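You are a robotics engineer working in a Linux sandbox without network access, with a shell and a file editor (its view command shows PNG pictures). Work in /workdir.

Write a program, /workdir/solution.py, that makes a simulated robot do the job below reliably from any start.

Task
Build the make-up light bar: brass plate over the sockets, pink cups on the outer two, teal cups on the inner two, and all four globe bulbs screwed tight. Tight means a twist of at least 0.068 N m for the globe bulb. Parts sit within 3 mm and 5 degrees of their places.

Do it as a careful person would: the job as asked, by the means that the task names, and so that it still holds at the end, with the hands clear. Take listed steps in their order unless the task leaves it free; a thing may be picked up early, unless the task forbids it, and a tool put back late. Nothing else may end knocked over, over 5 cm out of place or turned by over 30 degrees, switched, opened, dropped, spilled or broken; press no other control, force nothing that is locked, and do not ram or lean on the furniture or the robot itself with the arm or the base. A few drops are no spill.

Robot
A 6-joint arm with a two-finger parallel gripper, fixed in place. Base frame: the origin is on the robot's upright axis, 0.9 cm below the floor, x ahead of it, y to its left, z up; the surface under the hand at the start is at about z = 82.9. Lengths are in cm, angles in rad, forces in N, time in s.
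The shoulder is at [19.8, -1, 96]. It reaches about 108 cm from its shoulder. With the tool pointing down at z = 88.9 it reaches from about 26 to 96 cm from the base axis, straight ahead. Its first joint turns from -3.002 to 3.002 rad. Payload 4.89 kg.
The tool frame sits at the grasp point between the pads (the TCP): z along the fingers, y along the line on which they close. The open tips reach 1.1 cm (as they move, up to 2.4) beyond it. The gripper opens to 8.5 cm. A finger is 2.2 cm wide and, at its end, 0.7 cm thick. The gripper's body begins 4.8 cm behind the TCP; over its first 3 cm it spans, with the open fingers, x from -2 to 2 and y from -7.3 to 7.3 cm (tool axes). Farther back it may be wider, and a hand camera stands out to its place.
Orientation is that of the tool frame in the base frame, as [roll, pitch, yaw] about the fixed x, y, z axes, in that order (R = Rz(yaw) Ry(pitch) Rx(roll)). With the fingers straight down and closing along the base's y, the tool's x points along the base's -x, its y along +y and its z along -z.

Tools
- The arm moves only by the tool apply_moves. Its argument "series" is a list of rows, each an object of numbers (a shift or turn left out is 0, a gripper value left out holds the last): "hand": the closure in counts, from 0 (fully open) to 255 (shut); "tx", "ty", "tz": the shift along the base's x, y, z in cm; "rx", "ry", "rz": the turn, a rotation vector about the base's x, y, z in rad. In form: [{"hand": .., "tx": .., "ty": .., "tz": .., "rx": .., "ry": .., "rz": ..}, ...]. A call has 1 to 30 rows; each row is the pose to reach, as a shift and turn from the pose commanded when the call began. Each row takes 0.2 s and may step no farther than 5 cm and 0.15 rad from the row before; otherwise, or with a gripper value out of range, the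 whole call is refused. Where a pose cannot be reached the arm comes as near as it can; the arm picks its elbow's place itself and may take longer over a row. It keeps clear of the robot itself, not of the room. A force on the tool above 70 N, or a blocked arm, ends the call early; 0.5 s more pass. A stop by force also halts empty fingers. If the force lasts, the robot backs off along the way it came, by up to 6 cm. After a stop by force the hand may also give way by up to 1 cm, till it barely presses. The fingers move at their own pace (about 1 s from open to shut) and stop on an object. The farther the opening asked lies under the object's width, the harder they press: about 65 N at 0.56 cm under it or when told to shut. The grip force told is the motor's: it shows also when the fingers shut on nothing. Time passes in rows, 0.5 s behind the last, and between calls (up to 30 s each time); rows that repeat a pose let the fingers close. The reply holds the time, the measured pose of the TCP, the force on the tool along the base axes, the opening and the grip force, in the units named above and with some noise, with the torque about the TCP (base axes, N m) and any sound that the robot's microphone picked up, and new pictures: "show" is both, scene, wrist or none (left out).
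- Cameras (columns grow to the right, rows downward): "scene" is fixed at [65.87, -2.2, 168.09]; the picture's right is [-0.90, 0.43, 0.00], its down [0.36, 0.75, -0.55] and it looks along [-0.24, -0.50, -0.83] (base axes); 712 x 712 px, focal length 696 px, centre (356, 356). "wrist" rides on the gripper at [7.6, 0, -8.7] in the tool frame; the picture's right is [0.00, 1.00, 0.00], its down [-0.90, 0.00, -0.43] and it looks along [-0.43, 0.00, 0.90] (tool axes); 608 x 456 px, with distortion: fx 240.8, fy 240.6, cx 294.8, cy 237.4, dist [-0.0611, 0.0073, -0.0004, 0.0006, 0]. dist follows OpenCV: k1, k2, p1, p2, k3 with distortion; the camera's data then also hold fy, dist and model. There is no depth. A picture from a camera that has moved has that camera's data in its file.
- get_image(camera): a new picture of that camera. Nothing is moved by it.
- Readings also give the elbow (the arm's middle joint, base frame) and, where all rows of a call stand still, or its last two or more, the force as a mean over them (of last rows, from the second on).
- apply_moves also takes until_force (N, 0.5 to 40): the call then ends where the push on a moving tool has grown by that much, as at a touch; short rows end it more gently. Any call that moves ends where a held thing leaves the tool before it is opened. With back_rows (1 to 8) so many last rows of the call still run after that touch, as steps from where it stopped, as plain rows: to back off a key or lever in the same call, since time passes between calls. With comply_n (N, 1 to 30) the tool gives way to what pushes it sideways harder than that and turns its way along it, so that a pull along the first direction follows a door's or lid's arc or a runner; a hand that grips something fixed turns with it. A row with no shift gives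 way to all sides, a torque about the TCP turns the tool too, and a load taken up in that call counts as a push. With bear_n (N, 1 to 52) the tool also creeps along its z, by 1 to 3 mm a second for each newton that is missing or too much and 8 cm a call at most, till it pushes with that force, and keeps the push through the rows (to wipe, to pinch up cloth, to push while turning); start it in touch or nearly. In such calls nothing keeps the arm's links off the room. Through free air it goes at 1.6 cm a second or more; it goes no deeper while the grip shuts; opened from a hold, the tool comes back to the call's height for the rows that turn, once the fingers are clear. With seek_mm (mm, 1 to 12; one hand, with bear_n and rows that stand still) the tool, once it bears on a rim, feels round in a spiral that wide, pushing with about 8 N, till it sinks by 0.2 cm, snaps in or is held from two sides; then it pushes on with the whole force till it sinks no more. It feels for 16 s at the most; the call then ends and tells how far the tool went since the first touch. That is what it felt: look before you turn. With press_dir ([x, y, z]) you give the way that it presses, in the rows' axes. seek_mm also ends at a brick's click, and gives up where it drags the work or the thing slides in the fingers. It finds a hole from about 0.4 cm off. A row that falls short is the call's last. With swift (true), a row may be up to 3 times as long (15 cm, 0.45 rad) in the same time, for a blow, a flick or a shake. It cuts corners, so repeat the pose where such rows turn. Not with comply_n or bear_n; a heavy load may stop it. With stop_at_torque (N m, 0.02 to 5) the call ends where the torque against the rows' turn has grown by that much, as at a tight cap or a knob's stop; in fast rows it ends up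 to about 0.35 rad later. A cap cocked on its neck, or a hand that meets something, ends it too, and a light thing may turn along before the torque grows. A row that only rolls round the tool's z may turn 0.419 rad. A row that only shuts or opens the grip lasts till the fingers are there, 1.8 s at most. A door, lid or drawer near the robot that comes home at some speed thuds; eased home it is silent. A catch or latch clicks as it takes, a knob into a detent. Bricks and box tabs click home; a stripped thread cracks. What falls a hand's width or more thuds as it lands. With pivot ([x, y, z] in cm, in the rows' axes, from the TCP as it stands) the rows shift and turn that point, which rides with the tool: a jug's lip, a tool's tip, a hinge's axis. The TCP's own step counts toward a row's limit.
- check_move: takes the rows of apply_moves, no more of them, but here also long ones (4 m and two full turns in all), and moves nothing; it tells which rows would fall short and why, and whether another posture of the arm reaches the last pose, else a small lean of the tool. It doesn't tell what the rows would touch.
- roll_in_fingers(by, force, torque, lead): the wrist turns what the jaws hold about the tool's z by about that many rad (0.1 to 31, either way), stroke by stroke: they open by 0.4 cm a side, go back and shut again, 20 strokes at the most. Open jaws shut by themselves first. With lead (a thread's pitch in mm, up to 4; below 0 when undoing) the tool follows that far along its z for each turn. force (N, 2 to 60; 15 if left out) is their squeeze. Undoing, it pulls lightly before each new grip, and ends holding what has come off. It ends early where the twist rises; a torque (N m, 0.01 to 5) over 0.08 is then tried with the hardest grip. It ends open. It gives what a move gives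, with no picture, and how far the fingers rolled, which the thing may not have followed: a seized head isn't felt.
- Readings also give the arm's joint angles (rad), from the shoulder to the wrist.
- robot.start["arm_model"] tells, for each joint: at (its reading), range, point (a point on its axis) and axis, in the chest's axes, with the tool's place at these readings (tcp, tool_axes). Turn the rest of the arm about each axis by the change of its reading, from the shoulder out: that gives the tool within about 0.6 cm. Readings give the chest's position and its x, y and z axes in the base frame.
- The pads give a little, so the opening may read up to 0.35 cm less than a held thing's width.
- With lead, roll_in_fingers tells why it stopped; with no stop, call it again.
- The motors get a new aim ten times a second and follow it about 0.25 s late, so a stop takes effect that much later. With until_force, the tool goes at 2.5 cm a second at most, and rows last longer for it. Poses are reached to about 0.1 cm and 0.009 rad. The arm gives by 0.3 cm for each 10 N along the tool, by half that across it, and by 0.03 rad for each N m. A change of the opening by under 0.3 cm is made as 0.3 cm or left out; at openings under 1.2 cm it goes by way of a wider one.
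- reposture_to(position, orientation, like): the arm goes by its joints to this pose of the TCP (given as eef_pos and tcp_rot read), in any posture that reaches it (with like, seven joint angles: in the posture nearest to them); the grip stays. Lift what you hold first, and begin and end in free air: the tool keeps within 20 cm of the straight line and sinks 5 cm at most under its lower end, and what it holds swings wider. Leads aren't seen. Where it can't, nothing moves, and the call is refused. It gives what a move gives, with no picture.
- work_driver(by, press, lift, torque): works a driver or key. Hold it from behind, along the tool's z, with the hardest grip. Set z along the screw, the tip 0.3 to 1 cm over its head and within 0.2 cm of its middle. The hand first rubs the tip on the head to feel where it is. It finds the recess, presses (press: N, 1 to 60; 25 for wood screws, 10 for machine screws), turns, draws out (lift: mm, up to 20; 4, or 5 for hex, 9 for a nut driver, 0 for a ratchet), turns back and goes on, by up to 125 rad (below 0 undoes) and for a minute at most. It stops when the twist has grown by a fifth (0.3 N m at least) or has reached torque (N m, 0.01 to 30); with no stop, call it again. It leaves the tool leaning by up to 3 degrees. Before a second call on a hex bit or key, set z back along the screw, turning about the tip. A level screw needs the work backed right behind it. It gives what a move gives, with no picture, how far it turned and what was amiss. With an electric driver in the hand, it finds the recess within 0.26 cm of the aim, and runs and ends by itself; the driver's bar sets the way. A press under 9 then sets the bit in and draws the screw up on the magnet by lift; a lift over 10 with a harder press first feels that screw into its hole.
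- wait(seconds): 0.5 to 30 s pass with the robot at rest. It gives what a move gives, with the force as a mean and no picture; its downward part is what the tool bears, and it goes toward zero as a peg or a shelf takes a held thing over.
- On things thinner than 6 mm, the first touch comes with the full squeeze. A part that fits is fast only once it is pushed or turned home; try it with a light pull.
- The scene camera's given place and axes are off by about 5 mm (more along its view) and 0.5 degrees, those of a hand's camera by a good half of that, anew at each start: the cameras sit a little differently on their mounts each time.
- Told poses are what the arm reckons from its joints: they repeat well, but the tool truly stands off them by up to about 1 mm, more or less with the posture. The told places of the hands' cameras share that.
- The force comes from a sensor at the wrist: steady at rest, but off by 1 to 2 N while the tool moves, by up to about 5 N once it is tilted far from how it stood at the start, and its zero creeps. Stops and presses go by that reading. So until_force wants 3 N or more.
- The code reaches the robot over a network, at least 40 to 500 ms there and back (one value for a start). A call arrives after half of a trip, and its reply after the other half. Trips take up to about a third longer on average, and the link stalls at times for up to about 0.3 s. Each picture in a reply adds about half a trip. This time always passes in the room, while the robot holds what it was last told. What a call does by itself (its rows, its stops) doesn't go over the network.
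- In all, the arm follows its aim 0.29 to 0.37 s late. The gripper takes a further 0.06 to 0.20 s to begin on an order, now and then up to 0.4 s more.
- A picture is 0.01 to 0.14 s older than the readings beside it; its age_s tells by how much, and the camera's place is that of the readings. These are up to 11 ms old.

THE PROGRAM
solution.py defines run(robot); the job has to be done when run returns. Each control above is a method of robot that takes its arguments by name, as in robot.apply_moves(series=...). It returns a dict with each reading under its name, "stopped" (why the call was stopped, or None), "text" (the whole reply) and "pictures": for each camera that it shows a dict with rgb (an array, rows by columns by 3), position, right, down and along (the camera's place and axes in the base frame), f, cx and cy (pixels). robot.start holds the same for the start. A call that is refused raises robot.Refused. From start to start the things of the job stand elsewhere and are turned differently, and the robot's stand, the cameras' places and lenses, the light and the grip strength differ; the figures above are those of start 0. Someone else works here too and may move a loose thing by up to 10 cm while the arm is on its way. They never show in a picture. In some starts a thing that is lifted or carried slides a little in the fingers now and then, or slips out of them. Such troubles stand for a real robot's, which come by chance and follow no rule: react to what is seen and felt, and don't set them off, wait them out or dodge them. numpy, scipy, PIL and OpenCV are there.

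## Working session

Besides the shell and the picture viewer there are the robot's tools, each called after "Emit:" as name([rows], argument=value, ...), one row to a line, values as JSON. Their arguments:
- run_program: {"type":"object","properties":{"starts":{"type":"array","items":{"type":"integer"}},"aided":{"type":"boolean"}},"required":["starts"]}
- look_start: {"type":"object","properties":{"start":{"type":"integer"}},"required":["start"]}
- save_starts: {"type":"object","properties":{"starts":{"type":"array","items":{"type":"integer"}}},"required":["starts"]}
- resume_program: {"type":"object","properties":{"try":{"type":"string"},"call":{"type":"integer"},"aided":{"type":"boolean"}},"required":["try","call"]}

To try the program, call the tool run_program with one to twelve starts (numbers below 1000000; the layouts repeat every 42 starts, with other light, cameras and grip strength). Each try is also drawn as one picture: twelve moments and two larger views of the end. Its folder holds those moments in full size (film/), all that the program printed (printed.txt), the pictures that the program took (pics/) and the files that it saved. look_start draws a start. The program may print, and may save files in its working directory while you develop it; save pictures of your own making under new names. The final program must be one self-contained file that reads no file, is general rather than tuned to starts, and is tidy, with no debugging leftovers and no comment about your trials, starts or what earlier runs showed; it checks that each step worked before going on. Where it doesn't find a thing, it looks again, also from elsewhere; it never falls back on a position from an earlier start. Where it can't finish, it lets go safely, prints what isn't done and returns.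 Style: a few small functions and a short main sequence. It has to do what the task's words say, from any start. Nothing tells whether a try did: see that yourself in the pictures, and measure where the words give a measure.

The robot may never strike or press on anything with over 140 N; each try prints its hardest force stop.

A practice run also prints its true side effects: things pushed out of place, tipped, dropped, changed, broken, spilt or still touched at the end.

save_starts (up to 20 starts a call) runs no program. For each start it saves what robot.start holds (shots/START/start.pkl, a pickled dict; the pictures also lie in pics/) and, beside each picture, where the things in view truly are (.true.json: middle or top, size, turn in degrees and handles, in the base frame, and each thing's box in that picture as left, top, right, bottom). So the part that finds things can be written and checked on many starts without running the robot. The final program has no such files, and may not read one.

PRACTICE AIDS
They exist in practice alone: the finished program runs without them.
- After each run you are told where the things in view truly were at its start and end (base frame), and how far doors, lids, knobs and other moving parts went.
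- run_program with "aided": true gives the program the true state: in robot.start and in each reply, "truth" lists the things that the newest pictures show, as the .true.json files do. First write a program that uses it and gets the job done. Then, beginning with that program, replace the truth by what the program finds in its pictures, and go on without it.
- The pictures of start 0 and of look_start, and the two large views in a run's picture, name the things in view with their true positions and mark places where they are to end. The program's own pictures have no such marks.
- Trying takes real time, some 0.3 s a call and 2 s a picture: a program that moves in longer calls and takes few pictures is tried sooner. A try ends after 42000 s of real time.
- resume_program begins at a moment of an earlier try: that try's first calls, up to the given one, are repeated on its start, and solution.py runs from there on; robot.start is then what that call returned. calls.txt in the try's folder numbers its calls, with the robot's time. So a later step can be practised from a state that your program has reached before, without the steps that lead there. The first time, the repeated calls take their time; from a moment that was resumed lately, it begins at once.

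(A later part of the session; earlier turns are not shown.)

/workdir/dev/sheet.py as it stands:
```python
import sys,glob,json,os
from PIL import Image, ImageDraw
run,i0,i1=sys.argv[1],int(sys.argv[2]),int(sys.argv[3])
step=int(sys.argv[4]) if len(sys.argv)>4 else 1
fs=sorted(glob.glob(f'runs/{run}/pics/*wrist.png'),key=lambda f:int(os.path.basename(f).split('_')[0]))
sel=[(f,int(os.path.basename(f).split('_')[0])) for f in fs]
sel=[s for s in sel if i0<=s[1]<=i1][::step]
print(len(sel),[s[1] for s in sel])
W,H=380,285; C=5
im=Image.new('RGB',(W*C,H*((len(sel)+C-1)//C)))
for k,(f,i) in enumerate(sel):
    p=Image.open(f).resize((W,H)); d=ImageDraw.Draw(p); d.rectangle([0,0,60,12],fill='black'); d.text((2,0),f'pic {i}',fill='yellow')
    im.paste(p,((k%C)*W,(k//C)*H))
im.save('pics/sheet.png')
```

View /workdir/pics/sheet.png

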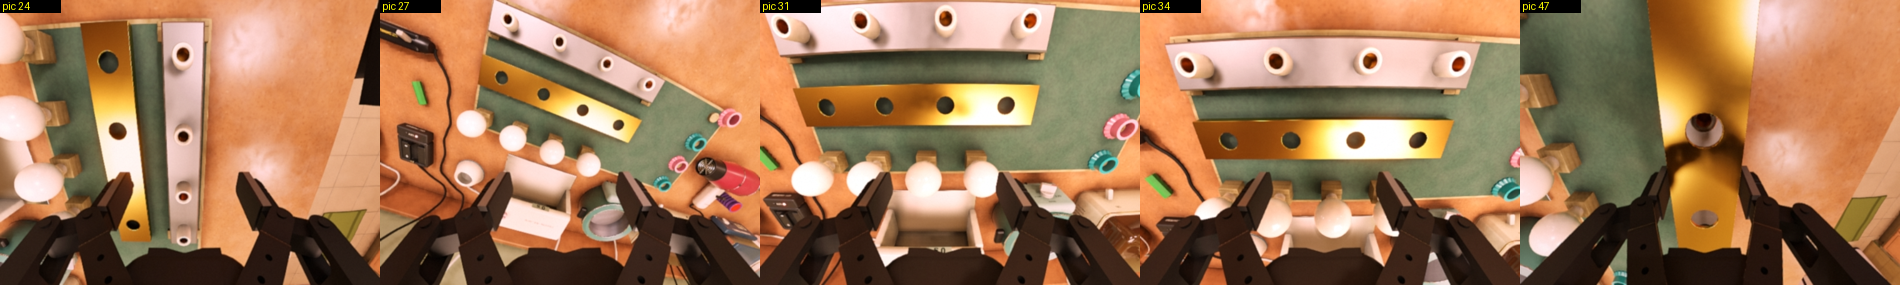

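```bash
cd /workdir; python dev/sheet.py 068_start1081 115 240
```

```text
26 [116, 126, 128, 131, 135, 137, 154, 156, 158, 161, 165, 168, 170, 184, 186, 188, 191, 195, 198, 200, 211, 220, 222, 225, 228, 230]
```

View /workdir/pics/sheet.png

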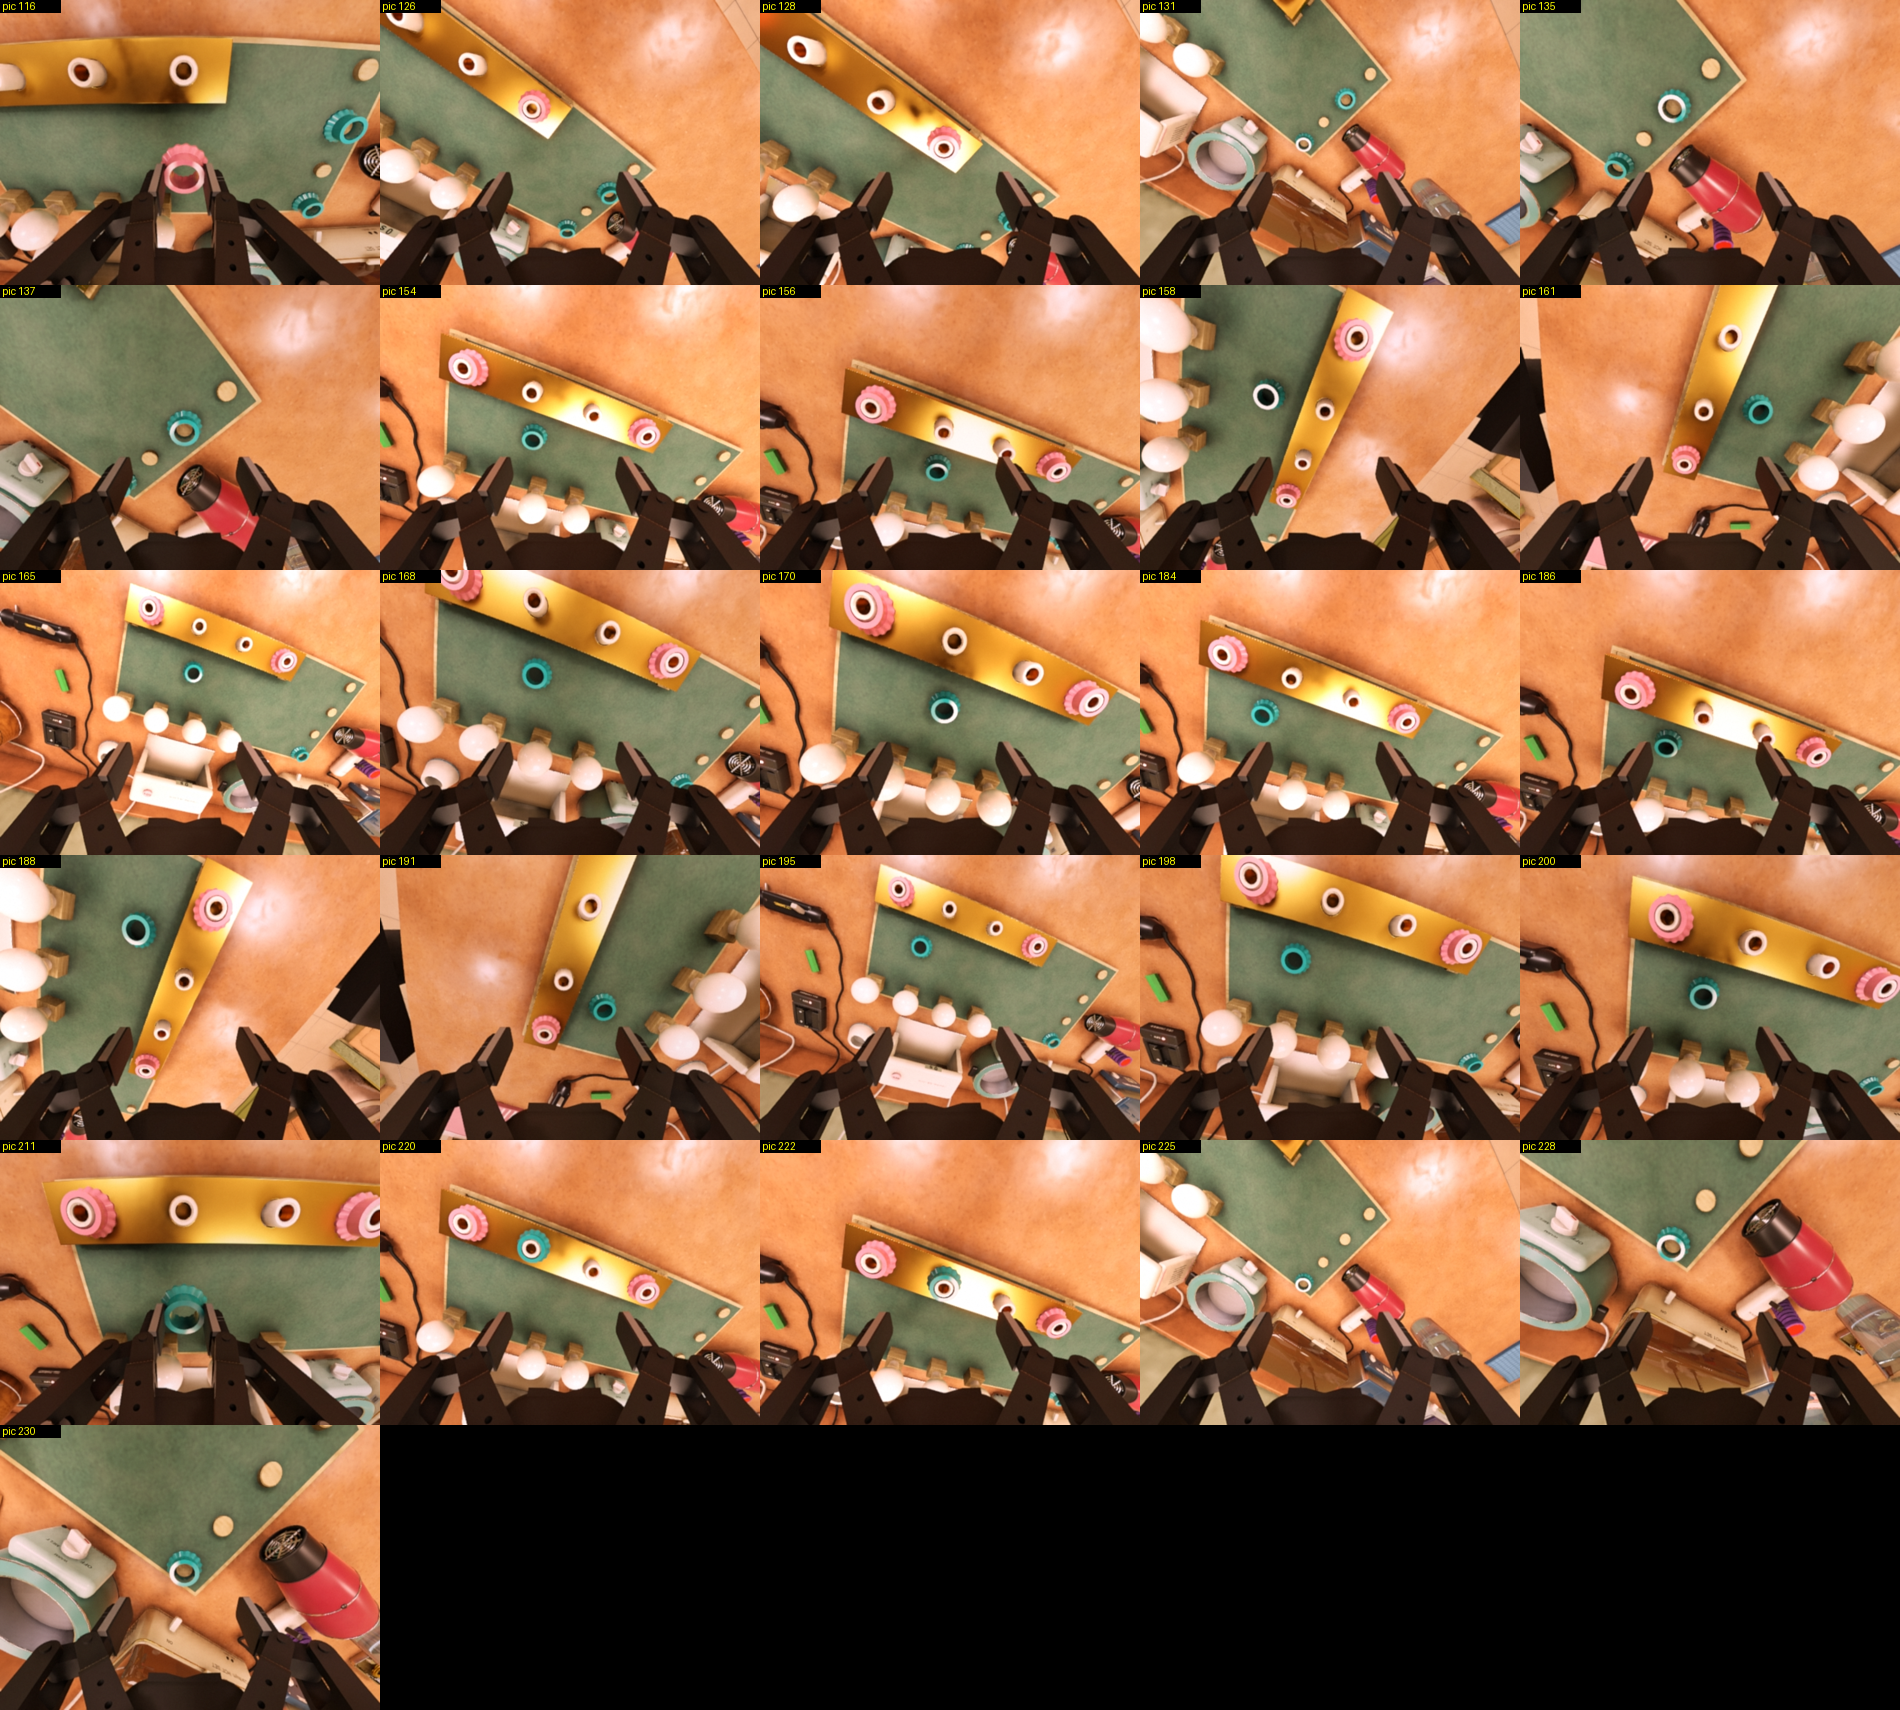

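Emit:
run_program(starts=[1082,1083,1084,1085,1086,1087,1088,1089,1090,1091,1092,1093])

```text
start 1082: the program ran to its end; ended at 1048 s after 440 calls; force stops 0; side effects: none; picture: runs/069_start1082/film.png
truly, at the start (base frame, cm): brass cover plate middle [60.7, 23.3, 83.2], turned -89.0 degrees; fluted socket cup middle [42.3, 55.3, 82.2], turned -8.0 degrees; fluted socket cup middle [56.9, 56.2, 83.4], turned -89.0 degrees; fluted socket cup middle [70.1, 56.4, 83.4], turned -89.0 degrees; fluted socket cup middle [63.5, 56.3, 83.4], turned -89.0 degrees; globe bulb middle [69.7, 32.6, 86.8], turned -89.0 degrees; globe bulb middle [69.9, 24.6, 86.8], turned -89.0 degrees; globe bulb middle [70.0, 16.6, 86.8], turned -89.0 degrees; globe bulb middle [70.1, 8.6, 86.8], turned -89.0 degrees; light bar base middle [51.7, 23.1, 84.7], turned -89.0 degrees; curling wand switch middle [60.1, -6.5, 85.7], turned to -0.0 degrees (shut 0.0, open 50.0); curling wand middle [60.8, -16.5, 83.1], turned -89.0 degrees; light bar work board middle [60.5, 33.0, 82.9], turned -89.0 degrees; rechargeable cell middle [70.7, -6.5, 82.1], turned -69.0 degrees; nail lamp button middle [86.7, 19.4, 92.1], slid to -0.0 (shut 0.0, open 0.3); lavender oil bottle pump middle [71.8, -24.9, 96.9], slid to -0.0 (shut 0.0, open 1.4)
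truly, at the end (base frame, cm): brass cover plate middle [51.7, 23.1, 84.2], turned -89.0 degrees; fluted socket cup middle [51.9, 10.4, 85.9], turned -57.0 degrees; fluted socket cup middle [51.8, 18.9, 85.9], turned -122.0 degrees; fluted socket cup middle [51.7, 27.4, 85.9], turned -116.0 degrees; fluted socket cup middle [51.5, 35.9, 85.9], turned -119.0 degrees; globe bulb middle [51.5, 35.8, 89.2], turned -108.0 degrees; globe bulb middle [51.6, 27.3, 89.2], turned -99.0 degrees; globe bulb middle [51.7, 18.8, 89.2], turned -89.0 degrees; globe bulb middle [51.8, 10.3, 89.2], turned -89.0 degrees; light bar base middle [51.7, 23.1, 84.7], turned -89.0 degrees; light bar work board middle [60.5, 33.0, 82.9], turned -89.0 degrees; wax heat dial middle [74.6, 45.7, 85.2], turned to 0.0 degrees (shut 0.0, open 140.0); wax warmer middle [83.4, 45.8, 85.0], turned -89.0 degrees; nail lamp button middle [86.7, 19.4, 92.1], slid to -0.0 (shut 0.0, open 0.3); roller heater switch middle [77.1, 60.7, 84.0], turned to -0.0 degrees (shut 0.0, open 50.0); hair dryer middle [65.0, 69.5, 84.8], turned -89.0 degrees
truly, parts that move: curling wand switch turns from 0 (shut) to 50 (open) degrees: -0 at the start, -0 to -0 on the way, -0 at the end; nail lamp button slides from 0 (shut) to 3 (open) mm: -0 at the start, -0 to -0 on the way, -0 at the end; lavender oil bottle pump slides from 0 (shut) to 14 (open) mm: -0 at the start, -0 to -0 on the way, -0 at the end; wax heat dial turns from 0 (shut) to 140 (open) degrees: 0 at the start, 0 to 0 on the way, 0 at the end; roller heater switch turns from 0 (shut) to 50 (open) degrees: -0 at the start, -0 to -0 on the way, -0 at the end; hair dryer switch turns from 0 (shut) to 50 (open) degrees: -0 at the start, -0 to -0 on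 the way, -0 at the end; roller heater lid turns from 0 (shut) to 95 (open) degrees: -0 at the start, -0 to -0 on the way, -0 at the end; sprung minus contact slides from 0 (shut) to 4 (open) mm: -0 at the start, -0 to -0 on the way, -0 at the end
The light bar is built.

start 1083: the program ran to its end; ended at 1006 s after 438 calls; force stops 0; side effects: none; picture: runs/069_start1083/film.png
truly, at the start (base frame, cm): brass cover plate middle [51.0, 35.7, 83.4], turned -76.0 degrees; fluted socket cup middle [28.6, 67.3, 83.1], turned 31.0 degrees; fluted socket cup middle [39.8, 66.9, 83.6], turned -76.0 degrees; fluted socket cup middle [52.6, 70.1, 83.6], turned -76.0 degrees; fluted socket cup middle [46.2, 68.5, 83.6], turned -76.0 degrees; globe bulb middle [57.7, 46.9, 87.0], turned -76.0 degrees; globe bulb middle [59.7, 39.1, 87.0], turned -76.0 degrees; globe bulb middle [61.6, 31.3, 87.0], turned -76.0 degrees; globe bulb middle [63.5, 23.6, 87.0], turned -76.0 degrees; light bar base middle [42.3, 33.5, 84.9], turned -76.0 degrees; light bar work board middle [48.7, 45.1, 83.1], turned -76.0 degrees; wax heat dial middle [59.4, 60.7, 85.4], turned to 0.0 degrees (shut 0.0, open 140.0)
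truly, at the end (base frame, cm): brass cover plate middle [42.2, 33.5, 84.4], turned -76.0 degrees; fluted socket cup middle [39.2, 45.8, 86.1], turned -15.0 degrees; fluted socket cup middle [43.4, 29.4, 86.1], turned -113.0 degrees; fluted socket cup middle [41.3, 37.6, 86.1], turned -112.0 degrees; fluted socket cup middle [45.4, 21.1, 86.1], turned -109.0 degrees; globe bulb middle [39.2, 45.8, 89.4], turned -92.0 degrees; globe bulb middle [41.2, 37.6, 89.4], turned -82.0 degrees; globe bulb middle [43.3, 29.3, 89.4], turned -82.0 degrees; globe bulb middle [45.3, 21.1, 89.4], turned -72.0 degrees; light bar base middle [42.3, 33.5, 84.9], turned -76.0 degrees; light bar work board middle [48.7, 45.1, 83.1], turned -76.0 degrees; wax heat dial middle [59.4, 60.7, 85.4], turned to 0.0 degrees (shut 0.0, open 140.0); wax warmer middle [68.0, 62.8, 85.2], turned -76.0 degrees; nail lamp button middle [77.3, 37.8, 92.3], slid to -0.0 (shut 0.0, open 0.3); roller heater switch middle [58.5, 75.9, 84.2], turned to -0.0 degrees (shut 0.0, open 50.0); hair dryer middle [44.7, 81.7, 85.0], turned -76.0 degrees
truly, parts that move: wax heat dial turns from 0 (shut) to 140 (open) degrees: 0 at the start, 0 to 0 on the way, 0 at the end; curling wand switch turns from 0 (shut) to 50 (open) degrees: -0 at the start, -0 to -0 on the way, -0 at the end; nail lamp button slides from 0 (shut) to 3 (open) mm: -0 at the start, -0 to -0 on the way, -0 at the end; hair dryer switch turns from 0 (shut) to 50 (open) degrees: -0 at the start, -0 to -0 on the way, -0 at the end; roller heater switch turns from 0 (shut) to 50 (open) degrees: -0 at the start, -0 to -0 on the way, -0 at the end; roller heater lid turns from 0 (shut) to 95 (open) degrees: -0 at the start, -0 to -0 on the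 way, -0 at the end; sprung minus contact slides from 0 (shut) to 4 (open) mm: -0 at the start, -0 to -0 on the way, -0 at the end
The light bar is built.

start 1084: the program ran to its end; ended at 887 s after 446 calls; force stops 0; side effects: none; picture: runs/069_start1084/film.png
truly, at the start (base frame, cm): brass cover plate middle [44.2, -60.1, 83.8], turned -172.0 degrees; fluted socket cup middle [73.6, -36.8, 82.8], turned -51.0 degrees; fluted socket cup middle [76.4, -52.3, 84.0], turned -172.0 degrees; fluted socket cup middle [78.2, -65.4, 84.0], turned -172.0 degrees; fluted socket cup middle [77.3, -58.8, 84.0], turned -172.0 degrees; globe bulb middle [54.6, -67.9, 87.4], turned -172.0 degrees; globe bulb middle [46.6, -69.0, 87.4], turned -172.0 degrees; globe bulb middle [38.7, -70.1, 87.4], turned -172.0 degrees; globe bulb middle [30.8, -71.2, 87.4], turned -172.0 degrees; curling wand switch middle [14.5, -63.2, 86.3], turned to -0.0 degrees (shut 0.0, open 50.0); curling wand middle [4.7, -65.1, 83.7], turned -172.0 degrees; lavender oil bottle pump middle [-2.2, -77.0, 97.5], slid to -0.0 (shut 0.0, open 1.4); rechargeable cell middle [15.9, -73.7, 82.7], turned -152.0 degrees; lavender oil bottle middle [-2.1, -77.6, 88.5], turned -172.0 degrees; rose face cloth middle [-11.8, -47.0, 82.1], its own corners [[-23.6, -59.9, 82.1], [0.2, -59.1, 82.1], [-0.3, -34.9, 82.1], [-24.2, -35.7, 82.1]], 100% lying open; diffuser button middle [0.2, -83.7, 83.9], slid to -0.0 (shut 0.0, open 0.3)
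truly, at the end (base frame, cm): brass cover plate middle [43.0, -51.1, 84.8], turned -172.0 degrees; fluted socket cup middle [30.4, -52.9, 86.5], turned -98.0 degrees; fluted socket cup middle [38.8, -51.8, 86.5], turned 146.0 degrees; fluted socket cup middle [47.2, -50.6, 86.5], turned 154.0 degrees; fluted socket cup middle [55.6, -49.4, 86.5], turned 157.0 degrees; globe bulb middle [55.6, -49.4, 89.8], turned 166.0 degrees; globe bulb middle [47.2, -50.5, 89.8], turned 176.0 degrees; globe bulb middle [38.8, -51.7, 89.8], turned 176.0 degrees; globe bulb middle [30.4, -52.9, 89.8], turned -174.0 degrees; light bar base middle [43.0, -51.1, 85.3], turned -172.0 degrees; light bar work board middle [53.8, -58.7, 83.5], turned -172.0 degrees; wax heat dial middle [68.1, -71.1, 85.8], turned to 0.0 degrees (shut 0.0, open 140.0); wax warmer middle [69.3, -79.8, 85.6], turned -172.0 degrees; nail lamp button middle [43.5, -86.4, 92.7], slid to -0.0 (shut 0.0, open 0.3); roller heater switch middle [83.4, -71.8, 84.7], turned to -0.0 degrees (shut 0.0, open 50.0); hair dryer middle [90.6, -58.7, 85.4], turned -172.0 degrees
truly, parts that move: curling wand switch turns from 0 (shut) to 50 (open) degrees: -0 at the start, -0 to -0 on the way, -0 at the end; lavender oil bottle pump slides from 0 (shut) to 14 (open) mm: -0 at the start, -0 to -0 on the way, -0 at the end; diffuser button slides from 0 (shut) to 3 (open) mm: -0 at the start, -0 to -0 on the way, -0 at the end; nail lamp button slides from 0 (shut) to 3 (open) mm: -0 at the start, -0 to -0 on the way, -0 at the end; wax heat dial turns from 0 (shut) to 140 (open) degrees: 0 at the start, 0 to 0 on the way, 0 at the end; roller heater switch turns from 0 (shut) to 50 (open) degrees: -0 at the start, -0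 to -0 on the way, -0 at the end; hair dryer switch turns from 0 (shut) to 50 (open) degrees: -0 at the start, -0 to -0 on the way, -0 at the end; roller heater lid turns from 0 (shut) to 95 (open) degrees: -0 at the start, -0 to -0 on the way, -0 at the end
The light bar is built.

start 1085: the program ran to its end; ended at 954 s after 440 calls; force stops 0; side effects: none; picture: runs/069_start1085/film.png
truly, at the start (base frame, cm): brass cover plate middle [67.4, 14.4, 84.7], turned -102.0 degrees; fluted socket cup middle [56.6, 47.5, 83.8], turned -143.0 degrees; fluted socket cup middle [70.8, 47.4, 85.0], turned -102.0 degrees; fluted socket cup middle [83.7, 44.7, 85.0], turned -102.0 degrees; fluted socket cup middle [77.2, 46.1, 85.0], turned -102.0 degrees; globe bulb middle [78.2, 21.6, 88.3], turned -102.0 degrees; globe bulb middle [76.6, 13.7, 88.3], turned -102.0 degrees; globe bulb middle [75.0, 5.9, 88.3], turned -102.0 degrees; globe bulb middle [73.4, -1.9, 88.3], turned -102.0 degrees; light bar base middle [58.5, 16.2, 86.3], turned -102.0 degrees; curling wand switch middle [60.4, -14.6, 87.2], turned to -0.0 degrees (shut 0.0, open 50.0); light bar work board middle [69.3, 23.9, 84.5], turned -102.0 degrees; curling wand middle [58.9, -24.5, 84.6], turned -102.0 degrees
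truly, at the end (base frame, cm): brass cover plate middle [58.5, 16.3, 85.7], turned -102.0 degrees; fluted socket cup middle [56.0, 3.7, 87.5], turned -177.0 degrees; fluted socket cup middle [57.7, 12.0, 87.5], turned -142.0 degrees; fluted socket cup middle [59.5, 20.4, 87.5], turned -135.0 degrees; fluted socket cup middle [61.2, 28.7, 87.5], turned -141.0 degrees; globe bulb middle [61.1, 28.7, 90.8], turned -123.0 degrees; globe bulb middle [59.4, 20.4, 90.8], turned -113.0 degrees; globe bulb middle [57.6, 12.0, 90.8], turned -103.0 degrees; globe bulb middle [55.9, 3.7, 90.8], turned -103.0 degrees; light bar base middle [58.5, 16.2, 86.3], turned -102.0 degrees; light bar work board middle [69.3, 23.9, 84.5], turned -102.0 degrees; wax heat dial middle [85.7, 33.3, 86.8], turned to 0.0 degrees (shut 0.0, open 140.0); wide middle drawer middle [53.3, 45.6, 72.4], slid to 0.0 (shut 0.0, open 24.0); wax warmer middle [94.4, 31.5, 86.5], turned -102.0 degrees; nail lamp button middle [92.0, 5.0, 93.7], slid to -0.0 (shut 0.0, open 0.3); roller heater switch middle [91.4, 47.4, 85.6], turned to -0.0 degrees (shut 0.0, open 50.0)
truly, parts that move: curling wand switch turns from 0 (shut) to 50 (open) degrees: -0 at the start, -0 to -0 on the way, -0 at the end; nail lamp button slides from 0 (shut) to 3 (open) mm: -0 at the start, -0 to -0 on the way, -0 at the end; wax heat dial turns from 0 (shut) to 140 (open) degrees: 0 at the start, 0 to 0 on the way, 0 at the end; roller drawer slides from 0 (shut) to 240 (open) mm: 0 at the start, 0 to 0 on the way, 0 at the end; wide middle drawer slides from 0 (shut) to 240 (open) mm: 0 at the start, 0 to 0 on the way, 0 at the end; roller heater switch turns from 0 (shut) to 50 (open) degrees: -0 at the start, -0 to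 -0 on the way, -0 at the end; hair dryer switch turns from 0 (shut) to 50 (open) degrees: -0 at the start, -0 to -0 on the way, -0 at the end; roller heater lid turns from 0 (shut) to 95 (open) degrees: -0 at the start, -0 to -0 on the way, -0 at the end
The light bar is built.

start 1086: the program ran to its end; ended at 938 s after 438 calls; force stops 0; side effects: none; picture: runs/069_start1086/film.png
truly, at the start (base frame, cm): brass cover plate middle [63.6, 13.2, 83.6], turned -100.0 degrees; fluted socket cup middle [57.3, 51.1, 83.5], turned 127.0 degrees; fluted socket cup middle [65.9, 46.3, 83.8], turned -100.0 degrees; fluted socket cup middle [78.9, 44.0, 83.8], turned -100.0 degrees; fluted socket cup middle [72.4, 45.2, 83.8], turned -100.0 degrees; globe bulb middle [74.2, 20.7, 87.2], turned -100.0 degrees; globe bulb middle [72.9, 12.8, 87.2], turned -100.0 degrees; globe bulb middle [71.5, 4.9, 87.2], turned -100.0 degrees; globe bulb middle [70.2, -3.0, 87.2], turned -100.0 degrees
truly, at the end (base frame, cm): brass cover plate middle [54.7, 14.7, 84.6], turned -100.0 degrees; fluted socket cup middle [56.9, 27.3, 86.3], turned 141.0 degrees; fluted socket cup middle [53.9, 10.5, 86.3], turned -139.0 degrees; fluted socket cup middle [55.4, 18.8, 86.3], turned -128.0 degrees; fluted socket cup middle [52.5, 2.1, 86.3], turned -139.0 degrees; globe bulb middle [56.9, 27.2, 89.6], turned -119.0 degrees; globe bulb middle [55.4, 18.8, 89.6], turned -109.0 degrees; globe bulb middle [54.0, 10.5, 89.6], turned -99.0 degrees; globe bulb middle [52.5, 2.1, 89.6], turned -99.0 degrees; light bar base middle [54.7, 14.6, 85.1], turned -100.0 degrees; light bar work board middle [65.2, 22.7, 83.3], turned -100.0 degrees; wax heat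 dial middle [81.4, 32.7, 85.6], turned to 0.0 degrees (shut 0.0, open 140.0); wax warmer middle [90.0, 31.2, 85.4], turned -100.0 degrees; nail lamp button middle [88.5, 4.6, 92.5], slid to -0.0 (shut 0.0, open 0.3); roller heater switch middle [86.6, 47.0, 84.5], turned to -0.0 degrees (shut 0.0, open 50.0); hair dryer middle [76.3, 57.9, 85.2], turned -100.0 degrees
truly, parts that move: wide middle drawer slides from 0 (shut) to 240 (open) mm: 0 at the start, 0 to 0 on the way, 0 at the end; nail lamp button slides from 0 (shut) to 3 (open) mm: -0 at the start, -0 to -0 on the way, -0 at the end; wax heat dial turns from 0 (shut) to 140 (open) degrees: 0 at the start, 0 to 0 on the way, 0 at the end; curling wand switch turns from 0 (shut) to 50 (open) degrees: -0 at the start, -0 to -0 on the way, -0 at the end; hair dryer switch turns from 0 (shut) to 50 (open) degrees: -0 at the start, -0 to -0 on the way, -0 at the end; roller heater switch turns from 0 (shut) to 50 (open) degrees: -0 at the start, -0 to -0 on the way, -0 at the end; roller heater lid turns from 0 (shut) to 95 (open) degrees: -0 at the start, -0 to -0 on the way, -0 at the end; sprung minus contact slides from 0 (shut) to 4 (open) mm: -0 at the start, -0 to -0 on the way, -0 at the end
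The light bar is built.

start 1087: the program ran to its end; ended at 999 s after 460 calls; force stops 0; side effects: none; picture: runs/069_start1087/film.png
truly, at the start (base frame, cm): brass cover plate middle [53.1, 42.8, 84.2], turned -82.0 degrees; fluted socket cup middle [38.5, 74.0, 84.4], turned -82.0 degrees; fluted socket cup middle [45.0, 75.0, 84.4], turned -82.0 degrees; fluted socket cup middle [58.1, 76.9, 84.4], turned -82.0 degrees; fluted socket cup middle [51.6, 75.9, 84.4], turned -82.0 degrees; globe bulb middle [60.8, 53.2, 87.8], turned -82.0 degrees; globe bulb middle [62.0, 45.3, 87.8], turned -82.0 degrees; globe bulb middle [63.1, 37.4, 87.8], turned -82.0 degrees; globe bulb middle [64.3, 29.5, 87.8], turned -82.0 degrees; light bar base middle [44.2, 41.5, 85.7], turned -82.0 degrees
truly, at the end (base frame, cm): brass cover plate middle [43.8, 41.4, 85.2], turned -82.0 degrees; fluted socket cup middle [45.6, 28.8, 86.9], turned -125.0 degrees; fluted socket cup middle [44.4, 37.2, 86.9], turned -127.0 degrees; fluted socket cup middle [43.2, 45.6, 86.9], turned -124.0 degrees; fluted socket cup middle [42.0, 54.0, 86.9], turned -126.0 degrees; globe bulb middle [42.0, 54.0, 90.2], turned -104.0 degrees; globe bulb middle [43.2, 45.5, 90.2], turned -103.0 degrees; globe bulb middle [44.4, 37.1, 90.2], turned -94.0 degrees; globe bulb middle [45.6, 28.7, 90.2], turned -93.0 degrees; light bar base middle [43.8, 41.3, 85.7], turned -82.0 degrees; light bar work board middle [51.4, 52.3, 83.9], turned -82.0 degrees; wax heat dial middle [63.9, 66.8, 86.2], turned to 0.0 degrees (shut 0.0, open 140.0); wax warmer middle [72.6, 68.1, 86.0], turned -82.0 degrees; nail lamp button middle [79.4, 42.3, 93.1], slid to -0.0 (shut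 0.0, open 0.3); roller heater switch middle [64.5, 82.0, 85.0], turned to -0.0 degrees (shut 0.0, open 50.0); hair dryer middle [51.4, 89.2, 85.8], turned -82.0 degrees
truly, parts that move: nail lamp button slides from 0 (shut) to 3 (open) mm: -0 at the start, -0 to -0 on the way, -0 at the end; wax heat dial turns from 0 (shut) to 140 (open) degrees: 0 at the start, 0 to 0 on the way, 0 at the end; curling wand switch turns from 0 (shut) to 50 (open) degrees: -0 at the start, -0 to -0 on the way, -0 at the end; roller heater switch turns from 0 (shut) to 50 (open) degrees: -0 at the start, -0 to -0 on the way, -0 at the end; hair dryer switch turns from 0 (shut) to 50 (open) degrees: -0 at the start, -0 to -0 on the way, -0 at the end; roller heater lid turns from 0 (shut) to 95 (open) degrees: -0 at the start, -0 to -0 on the way, -0 at the end; sprung minus contact slides from 0 (shut) to 4 (open) mm: -0 at the start, -0 to -0 on the way, -0 at the end
The light bar is built.

start 1088: the program ran to its end; ended at 1019 s after 441 calls; force stops 0; side effects: none; picture: runs/069_start1088/film.png
truly, at the start (base frame, cm): brass cover plate middle [32.3, -65.1, 84.7], turned 173.0 degrees; fluted socket cup middle [75.2, -55.4, 83.7], turned 159.0 degrees; fluted socket cup middle [65.5, -66.0, 84.9], turned 173.0 degrees; fluted socket cup middle [63.8, -79.1, 84.9], turned 173.0 degrees; fluted socket cup middle [64.6, -72.5, 84.9], turned 173.0 degrees; globe bulb middle [40.3, -75.4, 88.3], turned 173.0 degrees; globe bulb middle [32.4, -74.4, 88.3], turned 173.0 degrees; globe bulb middle [24.4, -73.4, 88.3], turned 173.0 degrees; globe bulb middle [16.5, -72.4, 88.3], turned 173.0 degrees; curling wand switch middle [2.9, -60.4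, 87.2], turned to -0.0 degrees (shut 0.0, open 50.0); lavender oil bottle pump middle [-16.9, -69.3, 98.4], slid to -0.0 (shut 0.0, open 1.4); curling wand middle [-7.1, -59.6, 84.5], turned 173.0 degrees; lavender oil bottle middle [-17.0, -70.0, 89.4], turned 173.0 degrees; rose face cloth middle [-18.3, -37.9, 83.0], its own corners [[-33.1, -47.2, 83.0], [-9.9, -52.7, 83.0], [-4.1, -29.2, 83.0], [-27.3, -23.7, 83.0]], 100% lying open; rechargeable cell middle [1.4, -70.8, 83.5], turned -167.0 degrees; diffuser button middle [-16.3, -76.4, 84.8], slid to -0.0 (shut 0.0, open 0.3)
truly, at the end (base frame, cm): brass cover plate middle [33.4, -56.2, 85.7], turned 173.0 degrees; fluted socket cup middle [46.1, -57.8, 87.4], turned 113.0 degrees; fluted socket cup middle [29.1, -55.6, 87.4], turned 130.0 degrees; fluted socket cup middle [37.5, -56.7, 87.4], turned 141.0 degrees; fluted socket cup middle [20.7, -54.6, 87.4], turned 137.0 degrees; globe bulb middle [46.0, -57.8, 90.7], turned 145.0 degrees; globe bulb middle [37.6, -56.7, 90.7], turned 156.0 degrees; globe bulb middle [29.2, -55.6, 90.7], turned 165.0 degrees; globe bulb middle [20.8, -54.6, 90.7], turned 166.0 degrees; light bar base middle [33.4, -56.2, 86.2], turned 173.0 degrees; light bar work board middle [41.9, -66.3, 84.4], turned 173.0 degrees; wax heat dial middle [52.6, -82.0, 86.7], turned to 0.0 degrees (shut 0.0, open 140.0); wax warmer middle [51.5, -90.7, 86.5], turned 173.0 degrees; wide middle drawer middle [62.8, -45.0, 72.4], slid to 3.76 (shut 0.0, open 24.0); nail lamp button middle [24.8, -90.4, 93.6], slid to -0.0 (shut 0.0, open 0.3); roller heater switch middle [67.1, -86.6, 85.5], turned to -0.0 degrees (shut 0.0, open 50.0)
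truly, parts that move: curling wand switch turns from 0 (shut) to 50 (open) degrees: -0 at the start, -0 to -0 on the way, -0 at the end; lavender oil bottle pump slides from 0 (shut) to 14 (open) mm: -0 at the start, -0 to -0 on the way, -0 at the end; diffuser button slides from 0 (shut) to 3 (open) mm: -0 at the start, -0 to -0 on the way, -0 at the end; nail lamp button slides from 0 (shut) to 3 (open) mm: -0 at the start, -0 to -0 on the way, -0 at the end; wax heat dial turns from 0 (shut) to 140 (open) degrees: 0 at the start, 0 to 0 on the way, 0 at the end; wide middle drawer slides from 0 (shut) to 240 (open) mm: 37.6 at the start, 37.6 to 37.6 on the way, 37.6 at the end; roller heater switch turns from 0 (shut) to 50 (open) degrees: -0 at the start, -0 to -0 on the way, -0 at the end; hair dryer switch turns from 0 (shut) to 50 (open) degrees: -0 at the start, -0 to -0 on the way, -0 at the end
The light bar is built.

start 1089: the program ran to its end; ended at 851 s after 440 calls; force stops 0; side effects: none; picture: runs/069_start1089/film.png
truly, at the start (base frame, cm): brass cover plate middle [68.9, 13.9, 83.2], turned -95.0 degrees; fluted socket cup middle [55.6, 53.3, 82.3], turned -136.0 degrees; fluted socket cup middle [68.3, 47.1, 83.5], turned -95.0 degrees; fluted socket cup middle [81.5, 46.0, 83.5], turned -95.0 degrees; fluted socket cup middle [74.9, 46.5, 83.5], turned -95.0 degrees; globe bulb middle [78.8, 22.3, 86.8], turned -95.0 degrees; globe bulb middle [78.1, 14.4, 86.8], turned -95.0 degrees; globe bulb middle [77.5, 6.4, 86.8], turned -95.0 degrees; globe bulb middle [76.8, -1.6, 86.8], turned -95.0 degrees
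truly, at the end (base frame, cm): brass cover plate middle [59.9, 14.7, 84.2], turned -95.0 degrees; fluted socket cup middle [60.9, 27.4, 86.0], turned -174.0 degrees; fluted socket cup middle [59.6, 10.5, 86.0], turned -124.0 degrees; fluted socket cup middle [60.2, 19.0, 86.0], turned -122.0 degrees; fluted socket cup middle [58.8, 2.0, 86.0], turned -124.0 degrees; globe bulb middle [60.9, 27.4, 89.3], turned -109.0 degrees; globe bulb middle [60.2, 19.0, 89.3], turned -99.0 degrees; globe bulb middle [59.5, 10.5, 89.3], turned -89.0 degrees; globe bulb middle [58.8, 2.0, 89.3], turned -90.0 degrees; light bar base middle [59.8, 14.7, 84.8], turned -95.0 degrees; light bar work board middle [69.7, 23.6, 83.0], turned -95.0 degrees; wax heat dial middle [84.9, 34.9, 85.3], turned to 0.0 degrees (shut 0.0, open 140.0); wax warmer middle [93.6, 34.2, 85.0], turned -95.0 degrees; nail lamp button middle [94.4, 7.5, 92.2], slid to -0.0 (shut 0.0, open 0.3); roller heater switch middle [88.8, 49.6, 84.1], turned to -0.0 degrees (shut 0.0, open 50.0); hair dryer middle [77.7, 59.5, 84.8], turned -95.0 degrees
truly, parts that move: wide middle drawer slides from 0 (shut) to 240 (open) mm: 0 at the start, 0 to 0 on the way, 0 at the end; nail lamp button slides from 0 (shut) to 3 (open) mm: -0 at the start, -0 to -0 on the way, -0 at the end; wax heat dial turns from 0 (shut) to 140 (open) degrees: 0 at the start, 0 to 0 on the way, 0 at the end; curling wand switch turns from 0 (shut) to 50 (open) degrees: -0 at the start, -0 to -0 on the way, -0 at the end; roller heater switch turns from 0 (shut) to 50 (open) degrees: -0 at the start, -0 to -0 on the way, -0 at the end; hair dryer switch turns from 0 (shut) to 50 (open) degrees: -0 at the start, -0 to -0 on the way, -0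 at the end; roller heater lid turns from 0 (shut) to 95 (open) degrees: -0 at the start, -0 to -0 on the way, -0 at the end; sprung minus contact slides from 0 (shut) to 4 (open) mm: -0 at the start, -0 to -0 on the way, -0 at the end
The light bar is built.

start 1090: the program ran to its end; ended at 908 s after 445 calls; force stops 0; side effects: none; picture: runs/069_start1090/film.png
truly, at the start (base frame, cm): brass cover plate middle [54.2, -43.1, 84.9], turned -149.0 degrees; fluted socket cup middle [74.9, -10.7, 83.9], turned 58.0 degrees; fluted socket cup middle [80.9, -23.4, 85.1], turned -149.0 degrees; fluted socket cup middle [87.6, -34.8, 85.1], turned -149.0 degrees; fluted socket cup middle [84.2, -29.1, 85.1], turned -149.0 degrees; globe bulb middle [66.8, -46.3, 88.5], turned -149.0 degrees; globe bulb middle [59.9, -50.4, 88.5], turned -149.0 degrees; globe bulb middle [53.0, -54.5, 88.5], turned -149.0 degrees; globe bulb middle [46.1, -58.6, 88.5], turned -149.0 degrees; light bar base middle [49.6, -35.4, 86.4], turned -149.0 degrees; curling wand switch middle [28.0, -57.4, 87.4], turned to -0.0 degrees (shut 0.0, open 50.0); light bar work board middle [62.5, -38.2, 84.6], turned -149.0 degrees; curling wand middle [19.7, -63.0, 84.8], turned -149.0 degrees; roller drawer middle [24.6, -37.4, 70.8], slid to 0.0 (shut 0.0, open 24.0); rechargeable cell middle [33.3, -66.6, 83.8], turned -129.0 degrees
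truly, at the end (base frame, cm): brass cover plate middle [49.7, -35.4, 85.9], turned -150.0 degrees; fluted socket cup middle [60.7, -28.9, 87.6], turned 18.0 degrees; fluted socket cup middle [46.0, -37.5, 87.6], turned 173.0 degrees; fluted socket cup middle [53.3, -33.2, 87.6], turned -180.0 degrees; fluted socket cup middle [38.8, -41.8, 87.6], turned 180.0 degrees; globe bulb middle [60.6, -28.9, 90.9], turned -159.0 degrees; globe bulb middle [53.3, -33.2, 90.9], turned -159.0 degrees; globe bulb middle [46.0, -37.5, 90.9], turned -149.0 degrees; globe bulb middle [38.7, -41.8, 90.9], turned -139.0 degrees; light bar base middle [49.6, -35.3, 86.4], turned -149.0 degrees; light bar work board middle [62.5, -38.1, 84.6], turned -149.0 degrees; wax heat dial middle [80.5, -44.0, 86.9], turned to 0.0 degrees (shut 0.0, open 140.0); wax warmer middle [85.0, -51.6, 86.7], turned -149.0 degrees; wide middle drawer middle [66.3, -9.2, 72.6], slid to 2.92 (shut 0.0, open 24.0); nail lamp button middle [63.7, -67.7, 93.8], slid to -0.0 (shut 0.0, open 0.3); roller heater switch middle [94.8, -38.7, 85.8], turned to -0.0 degrees (shut 0.0, open 50.0)
truly, parts that move: curling wand switch turns from 0 (shut) to 50 (open) degrees: -0 at the start, -0 to -0 on the way, -0 at the end; roller drawer slides from 0 (shut) to 240 (open) mm: 0 at the start, 0 to 0 on the way, 0 at the end; nail lamp button slides from 0 (shut) to 3 (open) mm: -0 at the start, -0 to -0 on the way, -0 at the end; wax heat dial turns from 0 (shut) to 140 (open) degrees: 0 at the start, 0 to 0 on the way, 0 at the end; wide middle drawer slides from 0 (shut) to 240 (open) mm: 29.2 at the start, 29.2 to 29.2 on the way, 29.2 at the end; roller heater switch turns from 0 (shut) to 50 (open) degrees: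 -0 at the start, -0 to -0 on the way, -0 at the end; hair dryer switch turns from 0 (shut) to 50 (open) degrees: -0 at the start, -0 to -0 on the way, -0 at the end; roller heater lid turns from 0 (shut) to 95 (open) degrees: -0 at the start, -0 to -0 on the way, -0 at the end
The light bar is built.

start 1091: the program ran to its end; ended at 859 s after 440 calls; force stops 0; side effects: none; picture: runs/069_start1091/film.png
truly, at the start (base frame, cm): brass cover plate middle [26.4, -70.6, 83.6], turned 174.0 degrees; fluted socket cup middle [58.9, -58.2, 82.6], turned -5.0 degrees; fluted socket cup middle [59.5, -70.9, 83.8], turned 174.0 degrees; fluted socket cup middle [58.1, -84.0, 83.8], turned 174.0 degrees; fluted socket cup middle [58.8, -77.5, 83.8], turned 174.0 degrees; globe bulb middle [34.5, -80.8, 87.2], turned 174.0 degrees; globe bulb middle [26.6, -79.9, 87.2], turned 174.0 degrees; globe bulb middle [18.6, -79.0, 87.2], turned 174.0 degrees; globe bulb middle [10.7, -78.2, 87.2], turned 174.0 degrees; curling wand switch middle [-3.1, -66.4, 86.1], turned to -0.0 degrees (shut 0.0, open 50.0); curling wand middle [-13.1, -65.8, 83.5], turned 174.0 degrees; light bar base middle [27.3, -61.7, 85.1], turned 174.0 degrees; rechargeable cell middle [-4.4, -76.9, 82.5], turned -166.0 degrees; lavender oil bottle pump middle [-22.8, -75.7, 97.3], slid to -0.0 (shut 0.0, open 1.4); lavender oil bottle middle [-22.8, -76.3, 88.3], turned 174.0 degrees; light bar work board middle [36.0, -71.7, 83.3], turned 174.0 degrees
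truly, at the end (base frame, cm): brass cover plate middle [27.3, -61.7, 84.6], turned 173.0 degrees; fluted socket cup middle [14.6, -60.3, 86.3], turned -45.0 degrees; fluted socket cup middle [23.1, -61.3, 86.3], turned 140.0 degrees; fluted socket cup middle [31.5, -62.2, 86.3], turned 140.0 degrees; fluted socket cup middle [39.9, -63.1, 86.3], turned 144.0 degrees; globe bulb middle [40.0, -63.1, 89.6], turned 158.0 degrees; globe bulb middle [31.5, -62.1, 89.6], turned 158.0 degrees; globe bulb middle [23.1, -61.2, 89.6], turned 167.0 degrees; globe bulb middle [14.6, -60.3, 89.6], turned 177.0 degrees; light bar base middle [27.3, -61.7, 85.1], turned 174.0 degrees; light bar work board middle [36.0, -71.7, 83.3], turned 174.0 degrees; wax heat dial middle [46.9, -87.2, 85.6], turned to 0.0 degrees (shut 0.0, open 140.0); wax warmer middle [45.9, -95.9, 85.4], turned 174.0 degrees; nail lamp button middle [19.3, -96.0, 92.5], slid to -0.0 (shut 0.0, open 0.3); roller heater switch middle [61.5, -91.5, 84.5], turned to -0.0 degrees (shut 0.0, open 50.0); hair dryer middle [71.7, -80.6, 85.2], turned 174.0 degrees
truly, parts that move: curling wand switch turns from 0 (shut) to 50 (open) degrees: -0 at the start, -0 to -0 on the way, -0 at the end; lavender oil bottle pump slides from 0 (shut) to 14 (open) mm: -0 at the start, -0 to -0 on the way, -0 at the end; nail lamp button slides from 0 (shut) to 3 (open) mm: -0 at the start, -0 to -0 on the way, -0 at the end; wax heat dial turns from 0 (shut) to 140 (open) degrees: 0 at the start, 0 to 0 on the way, 0 at the end; roller heater switch turns from 0 (shut) to 50 (open) degrees: -0 at the start, -0 to -0 on the way, -0 at the end; hair dryer switch turns from 0 (shut) to 50 (open) degrees: -0 at the start,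 -0 to -0 on the way, -0 at the end; roller heater lid turns from 0 (shut) to 95 (open) degrees: -0 at the start, -0 to -0 on the way, -0 at the end; sprung minus contact slides from 0 (shut) to 4 (open) mm: -0 at the start, -0 to -0 on the way, -0 at the end
The light bar is built.

start 1092: the program ran to its end; ended at 978 s after 453 calls; force stops 0; side effects: none; picture: runs/069_start1092/film.png
truly, at the start (base frame, cm): brass cover plate middle [40.6, -57.5, 84.9], turned -167.0 degrees; fluted socket cup middle [72.6, -32.1, 83.9], turned -151.0 degrees; fluted socket cup middle [71.9, -46.6, 85.1], turned -167.0 degrees; fluted socket cup middle [75.0, -59.5, 85.1], turned -167.0 degrees; fluted socket cup middle [73.4, -53.1, 85.1], turned -167.0 degrees; globe bulb middle [51.7, -64.3, 88.5], turned -167.0 degrees; globe bulb middle [43.9, -66.1, 88.5], turned -167.0 degrees; globe bulb middle [36.1, -68.0, 88.5], turned -167.0 degrees; globe bulb middle [28.3, -69.8, 88.5], turned -167.0 degrees; light bar base middle [38.5, -48.7, 86.4], turned -167.0 degrees
truly, at the end (base frame, cm): brass cover plate middle [38.4, -48.7, 85.9], turned -167.0 degrees; fluted socket cup middle [50.9, -45.8, 87.6], turned 169.0 degrees; fluted socket cup middle [34.3, -49.6, 87.6], turned 159.0 degrees; fluted socket cup middle [42.7, -47.8, 87.6], turned 163.0 degrees; fluted socket cup middle [26.1, -51.7, 87.6], turned 167.0 degrees; globe bulb middle [50.8, -45.8, 90.9], turned 177.0 degrees; globe bulb middle [42.6, -47.8, 90.9], turned -173.0 degrees; globe bulb middle [34.3, -49.7, 90.9], turned -163.0 degrees; globe bulb middle [26.0, -51.6, 90.9], turned -164.0 degrees; light bar base middle [38.4, -48.7, 86.4], turned -167.0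 degrees; light bar work board middle [50.0, -55.2, 84.6], turned -167.0 degrees; wax heat dial middle [65.5, -66.2, 86.9], turned to 0.0 degrees (shut 0.0, open 140.0); wax warmer middle [67.5, -74.7, 86.7], turned -167.0 degrees; nail lamp button middle [42.4, -83.8, 93.8], slid to -0.0 (shut 0.0, open 0.3); roller heater switch middle [80.7, -65.4, 85.7], turned to -0.0 degrees (shut 0.0, open 50.0); hair dryer middle [86.7, -51.7, 86.5], turned -167.0 degrees
truly, parts that move: nail lamp button slides from 0 (shut) to 3 (open) mm: -0 at the start, -0 to -0 on the way, -0 at the end; wax heat dial turns from 0 (shut) to 140 (open) degrees: 0 at the start, 0 to 0 on the way, 0 at the end; curling wand switch turns from 0 (shut) to 50 (open) degrees: -0 at the start, -0 to -0 on the way, -0 at the end; roller heater switch turns from 0 (shut) to 50 (open) degrees: -0 at the start, -0 to -0 on the way, -0 at the end; hair dryer switch turns from 0 (shut) to 50 (open) degrees: -0 at the start, -0 to -0 on the way, -0 at the end; roller heater lid turns from 0 (shut) to 95 (open) degrees: -0 at the start, -0 to -0 on the way, -0 at the end; sprung minus contact slides from 0 (shut) to 4 (open) mm: -0 at the start, -0 to -0 on the way, -0 at the end
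The light bar is built.

start 1093: the program ran to its end; ended at 906 s after 439 calls; force stops 0; side effects: none; picture: runs/069_start1093/film.png
truly, at the start (base frame, cm): brass cover plate middle [39.2, -58.8, 83.7], turned -166.0 degrees; fluted socket cup middle [71.3, -31.6, 82.7], turned 20.0 degrees; fluted socket cup middle [70.3, -47.4, 83.9], turned -166.0 degrees; fluted socket cup middle [73.6, -60.2, 83.9], turned -166.0 degrees; fluted socket cup middle [71.9, -53.8, 83.9], turned -166.0 degrees; globe bulb middle [50.4, -65.5, 87.3], turned -166.0 degrees; globe bulb middle [42.6, -67.4, 87.3], turned -166.0 degrees; globe bulb middle [34.9, -69.4, 87.3], turned -166.0 degrees; globe bulb middle [27.1, -71.4, 87.3], turned -166.0 degrees; curling wand switch middle [10.1, -65.3, 86.2], turned to -0.0 degrees (shut 0.0, open 50.0); light bar base middle [36.9, -50.1, 85.2], turned -166.0 degrees; curling wand middle [0.5, -68.3, 83.6], turned -166.0 degrees; rechargeable cell middle [12.5, -75.5, 82.6], turned -146.0 degrees; light bar work board middle [48.6, -56.4, 83.4], turned -166.0 degrees; lavender oil bottle pump middle [-5.0, -80.9, 97.4], slid to -0.0 (shut 0.0, open 1.4); nail lamp button middle [41.5, -85.1, 92.6], slid to -0.0 (shut 0.0, open 0.3)
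truly, at the end (base frame, cm): brass cover plate middle [37.0, -50.0, 84.7], turned -166.0 degrees; fluted socket cup middle [49.3, -46.9, 86.4], turned -23.0 degrees; fluted socket cup middle [32.8, -51.1, 86.4], turned 165.0 degrees; fluted socket cup middle [41.1, -49.0, 86.4], turned 173.0 degrees; fluted socket cup middle [24.6, -53.2, 86.4], turned 170.0 degrees; globe bulb middle [49.3, -46.9, 89.7], turned -171.0 degrees; globe bulb middle [41.1, -49.0, 89.7], turned -171.0 degrees; globe bulb middle [32.8, -51.1, 89.7], turned -161.0 degrees; globe bulb middle [24.6, -53.2, 89.7], turned -161.0 degrees; light bar base middle [37.0, -50.0, 85.2], turned -166.0 degrees; light bar work board middle [48.6, -56.4, 83.4], turned -166.0 degrees; wax heat dial middle [64.2, -67.1, 85.7], turned to 0.0 degrees (shut 0.0, open 140.0); wax warmer middle [66.4, -75.6, 85.5], turned -166.0 degrees; nail lamp button middle [41.5, -85.1, 92.6], slid to -0.0 (shut 0.0, open 0.3); roller heater switch middle [79.4, -66.0, 84.5], turned to -0.0 degrees (shut 0.0, open 50.0); hair dryer middle [85.2, -52.2, 85.3], turned -166.0 degrees
truly, parts that move: curling wand switch turns from 0 (shut) to 50 (open) degrees: -0 at the start, -0 to -0 on the way, -0 at the end; lavender oil bottle pump slides from 0 (shut) to 14 (open) mm: -0 at the start, -0 to -0 on the way, -0 at the end; nail lamp button slides from 0 (shut) to 3 (open) mm: -0 at the start, -0 to -0 on the way, -0 at the end; wax heat dial turns from 0 (shut) to 140 (open) degrees: 0 at the start, 0 to 0 on the way, 0 at the end; roller drawer slides from 0 (shut) to 240 (open) mm: 39.3 at the start, 39.3 to 39.3 on the way, 39.3 at the end; hair dryer switch turns from 0 (shut) to 50 (open) degrees: -0 at the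 start, -0 to -0 on the way, -0 at the end; roller heater switch turns from 0 (shut) to 50 (open) degrees: -0 at the start, -0 to -0 on the way, -0 at the end; roller heater lid turns from 0 (shut) to 95 (open) degrees: -0 at the start, -0 to -0 on the way, -0 at the end
The light bar is built.
```

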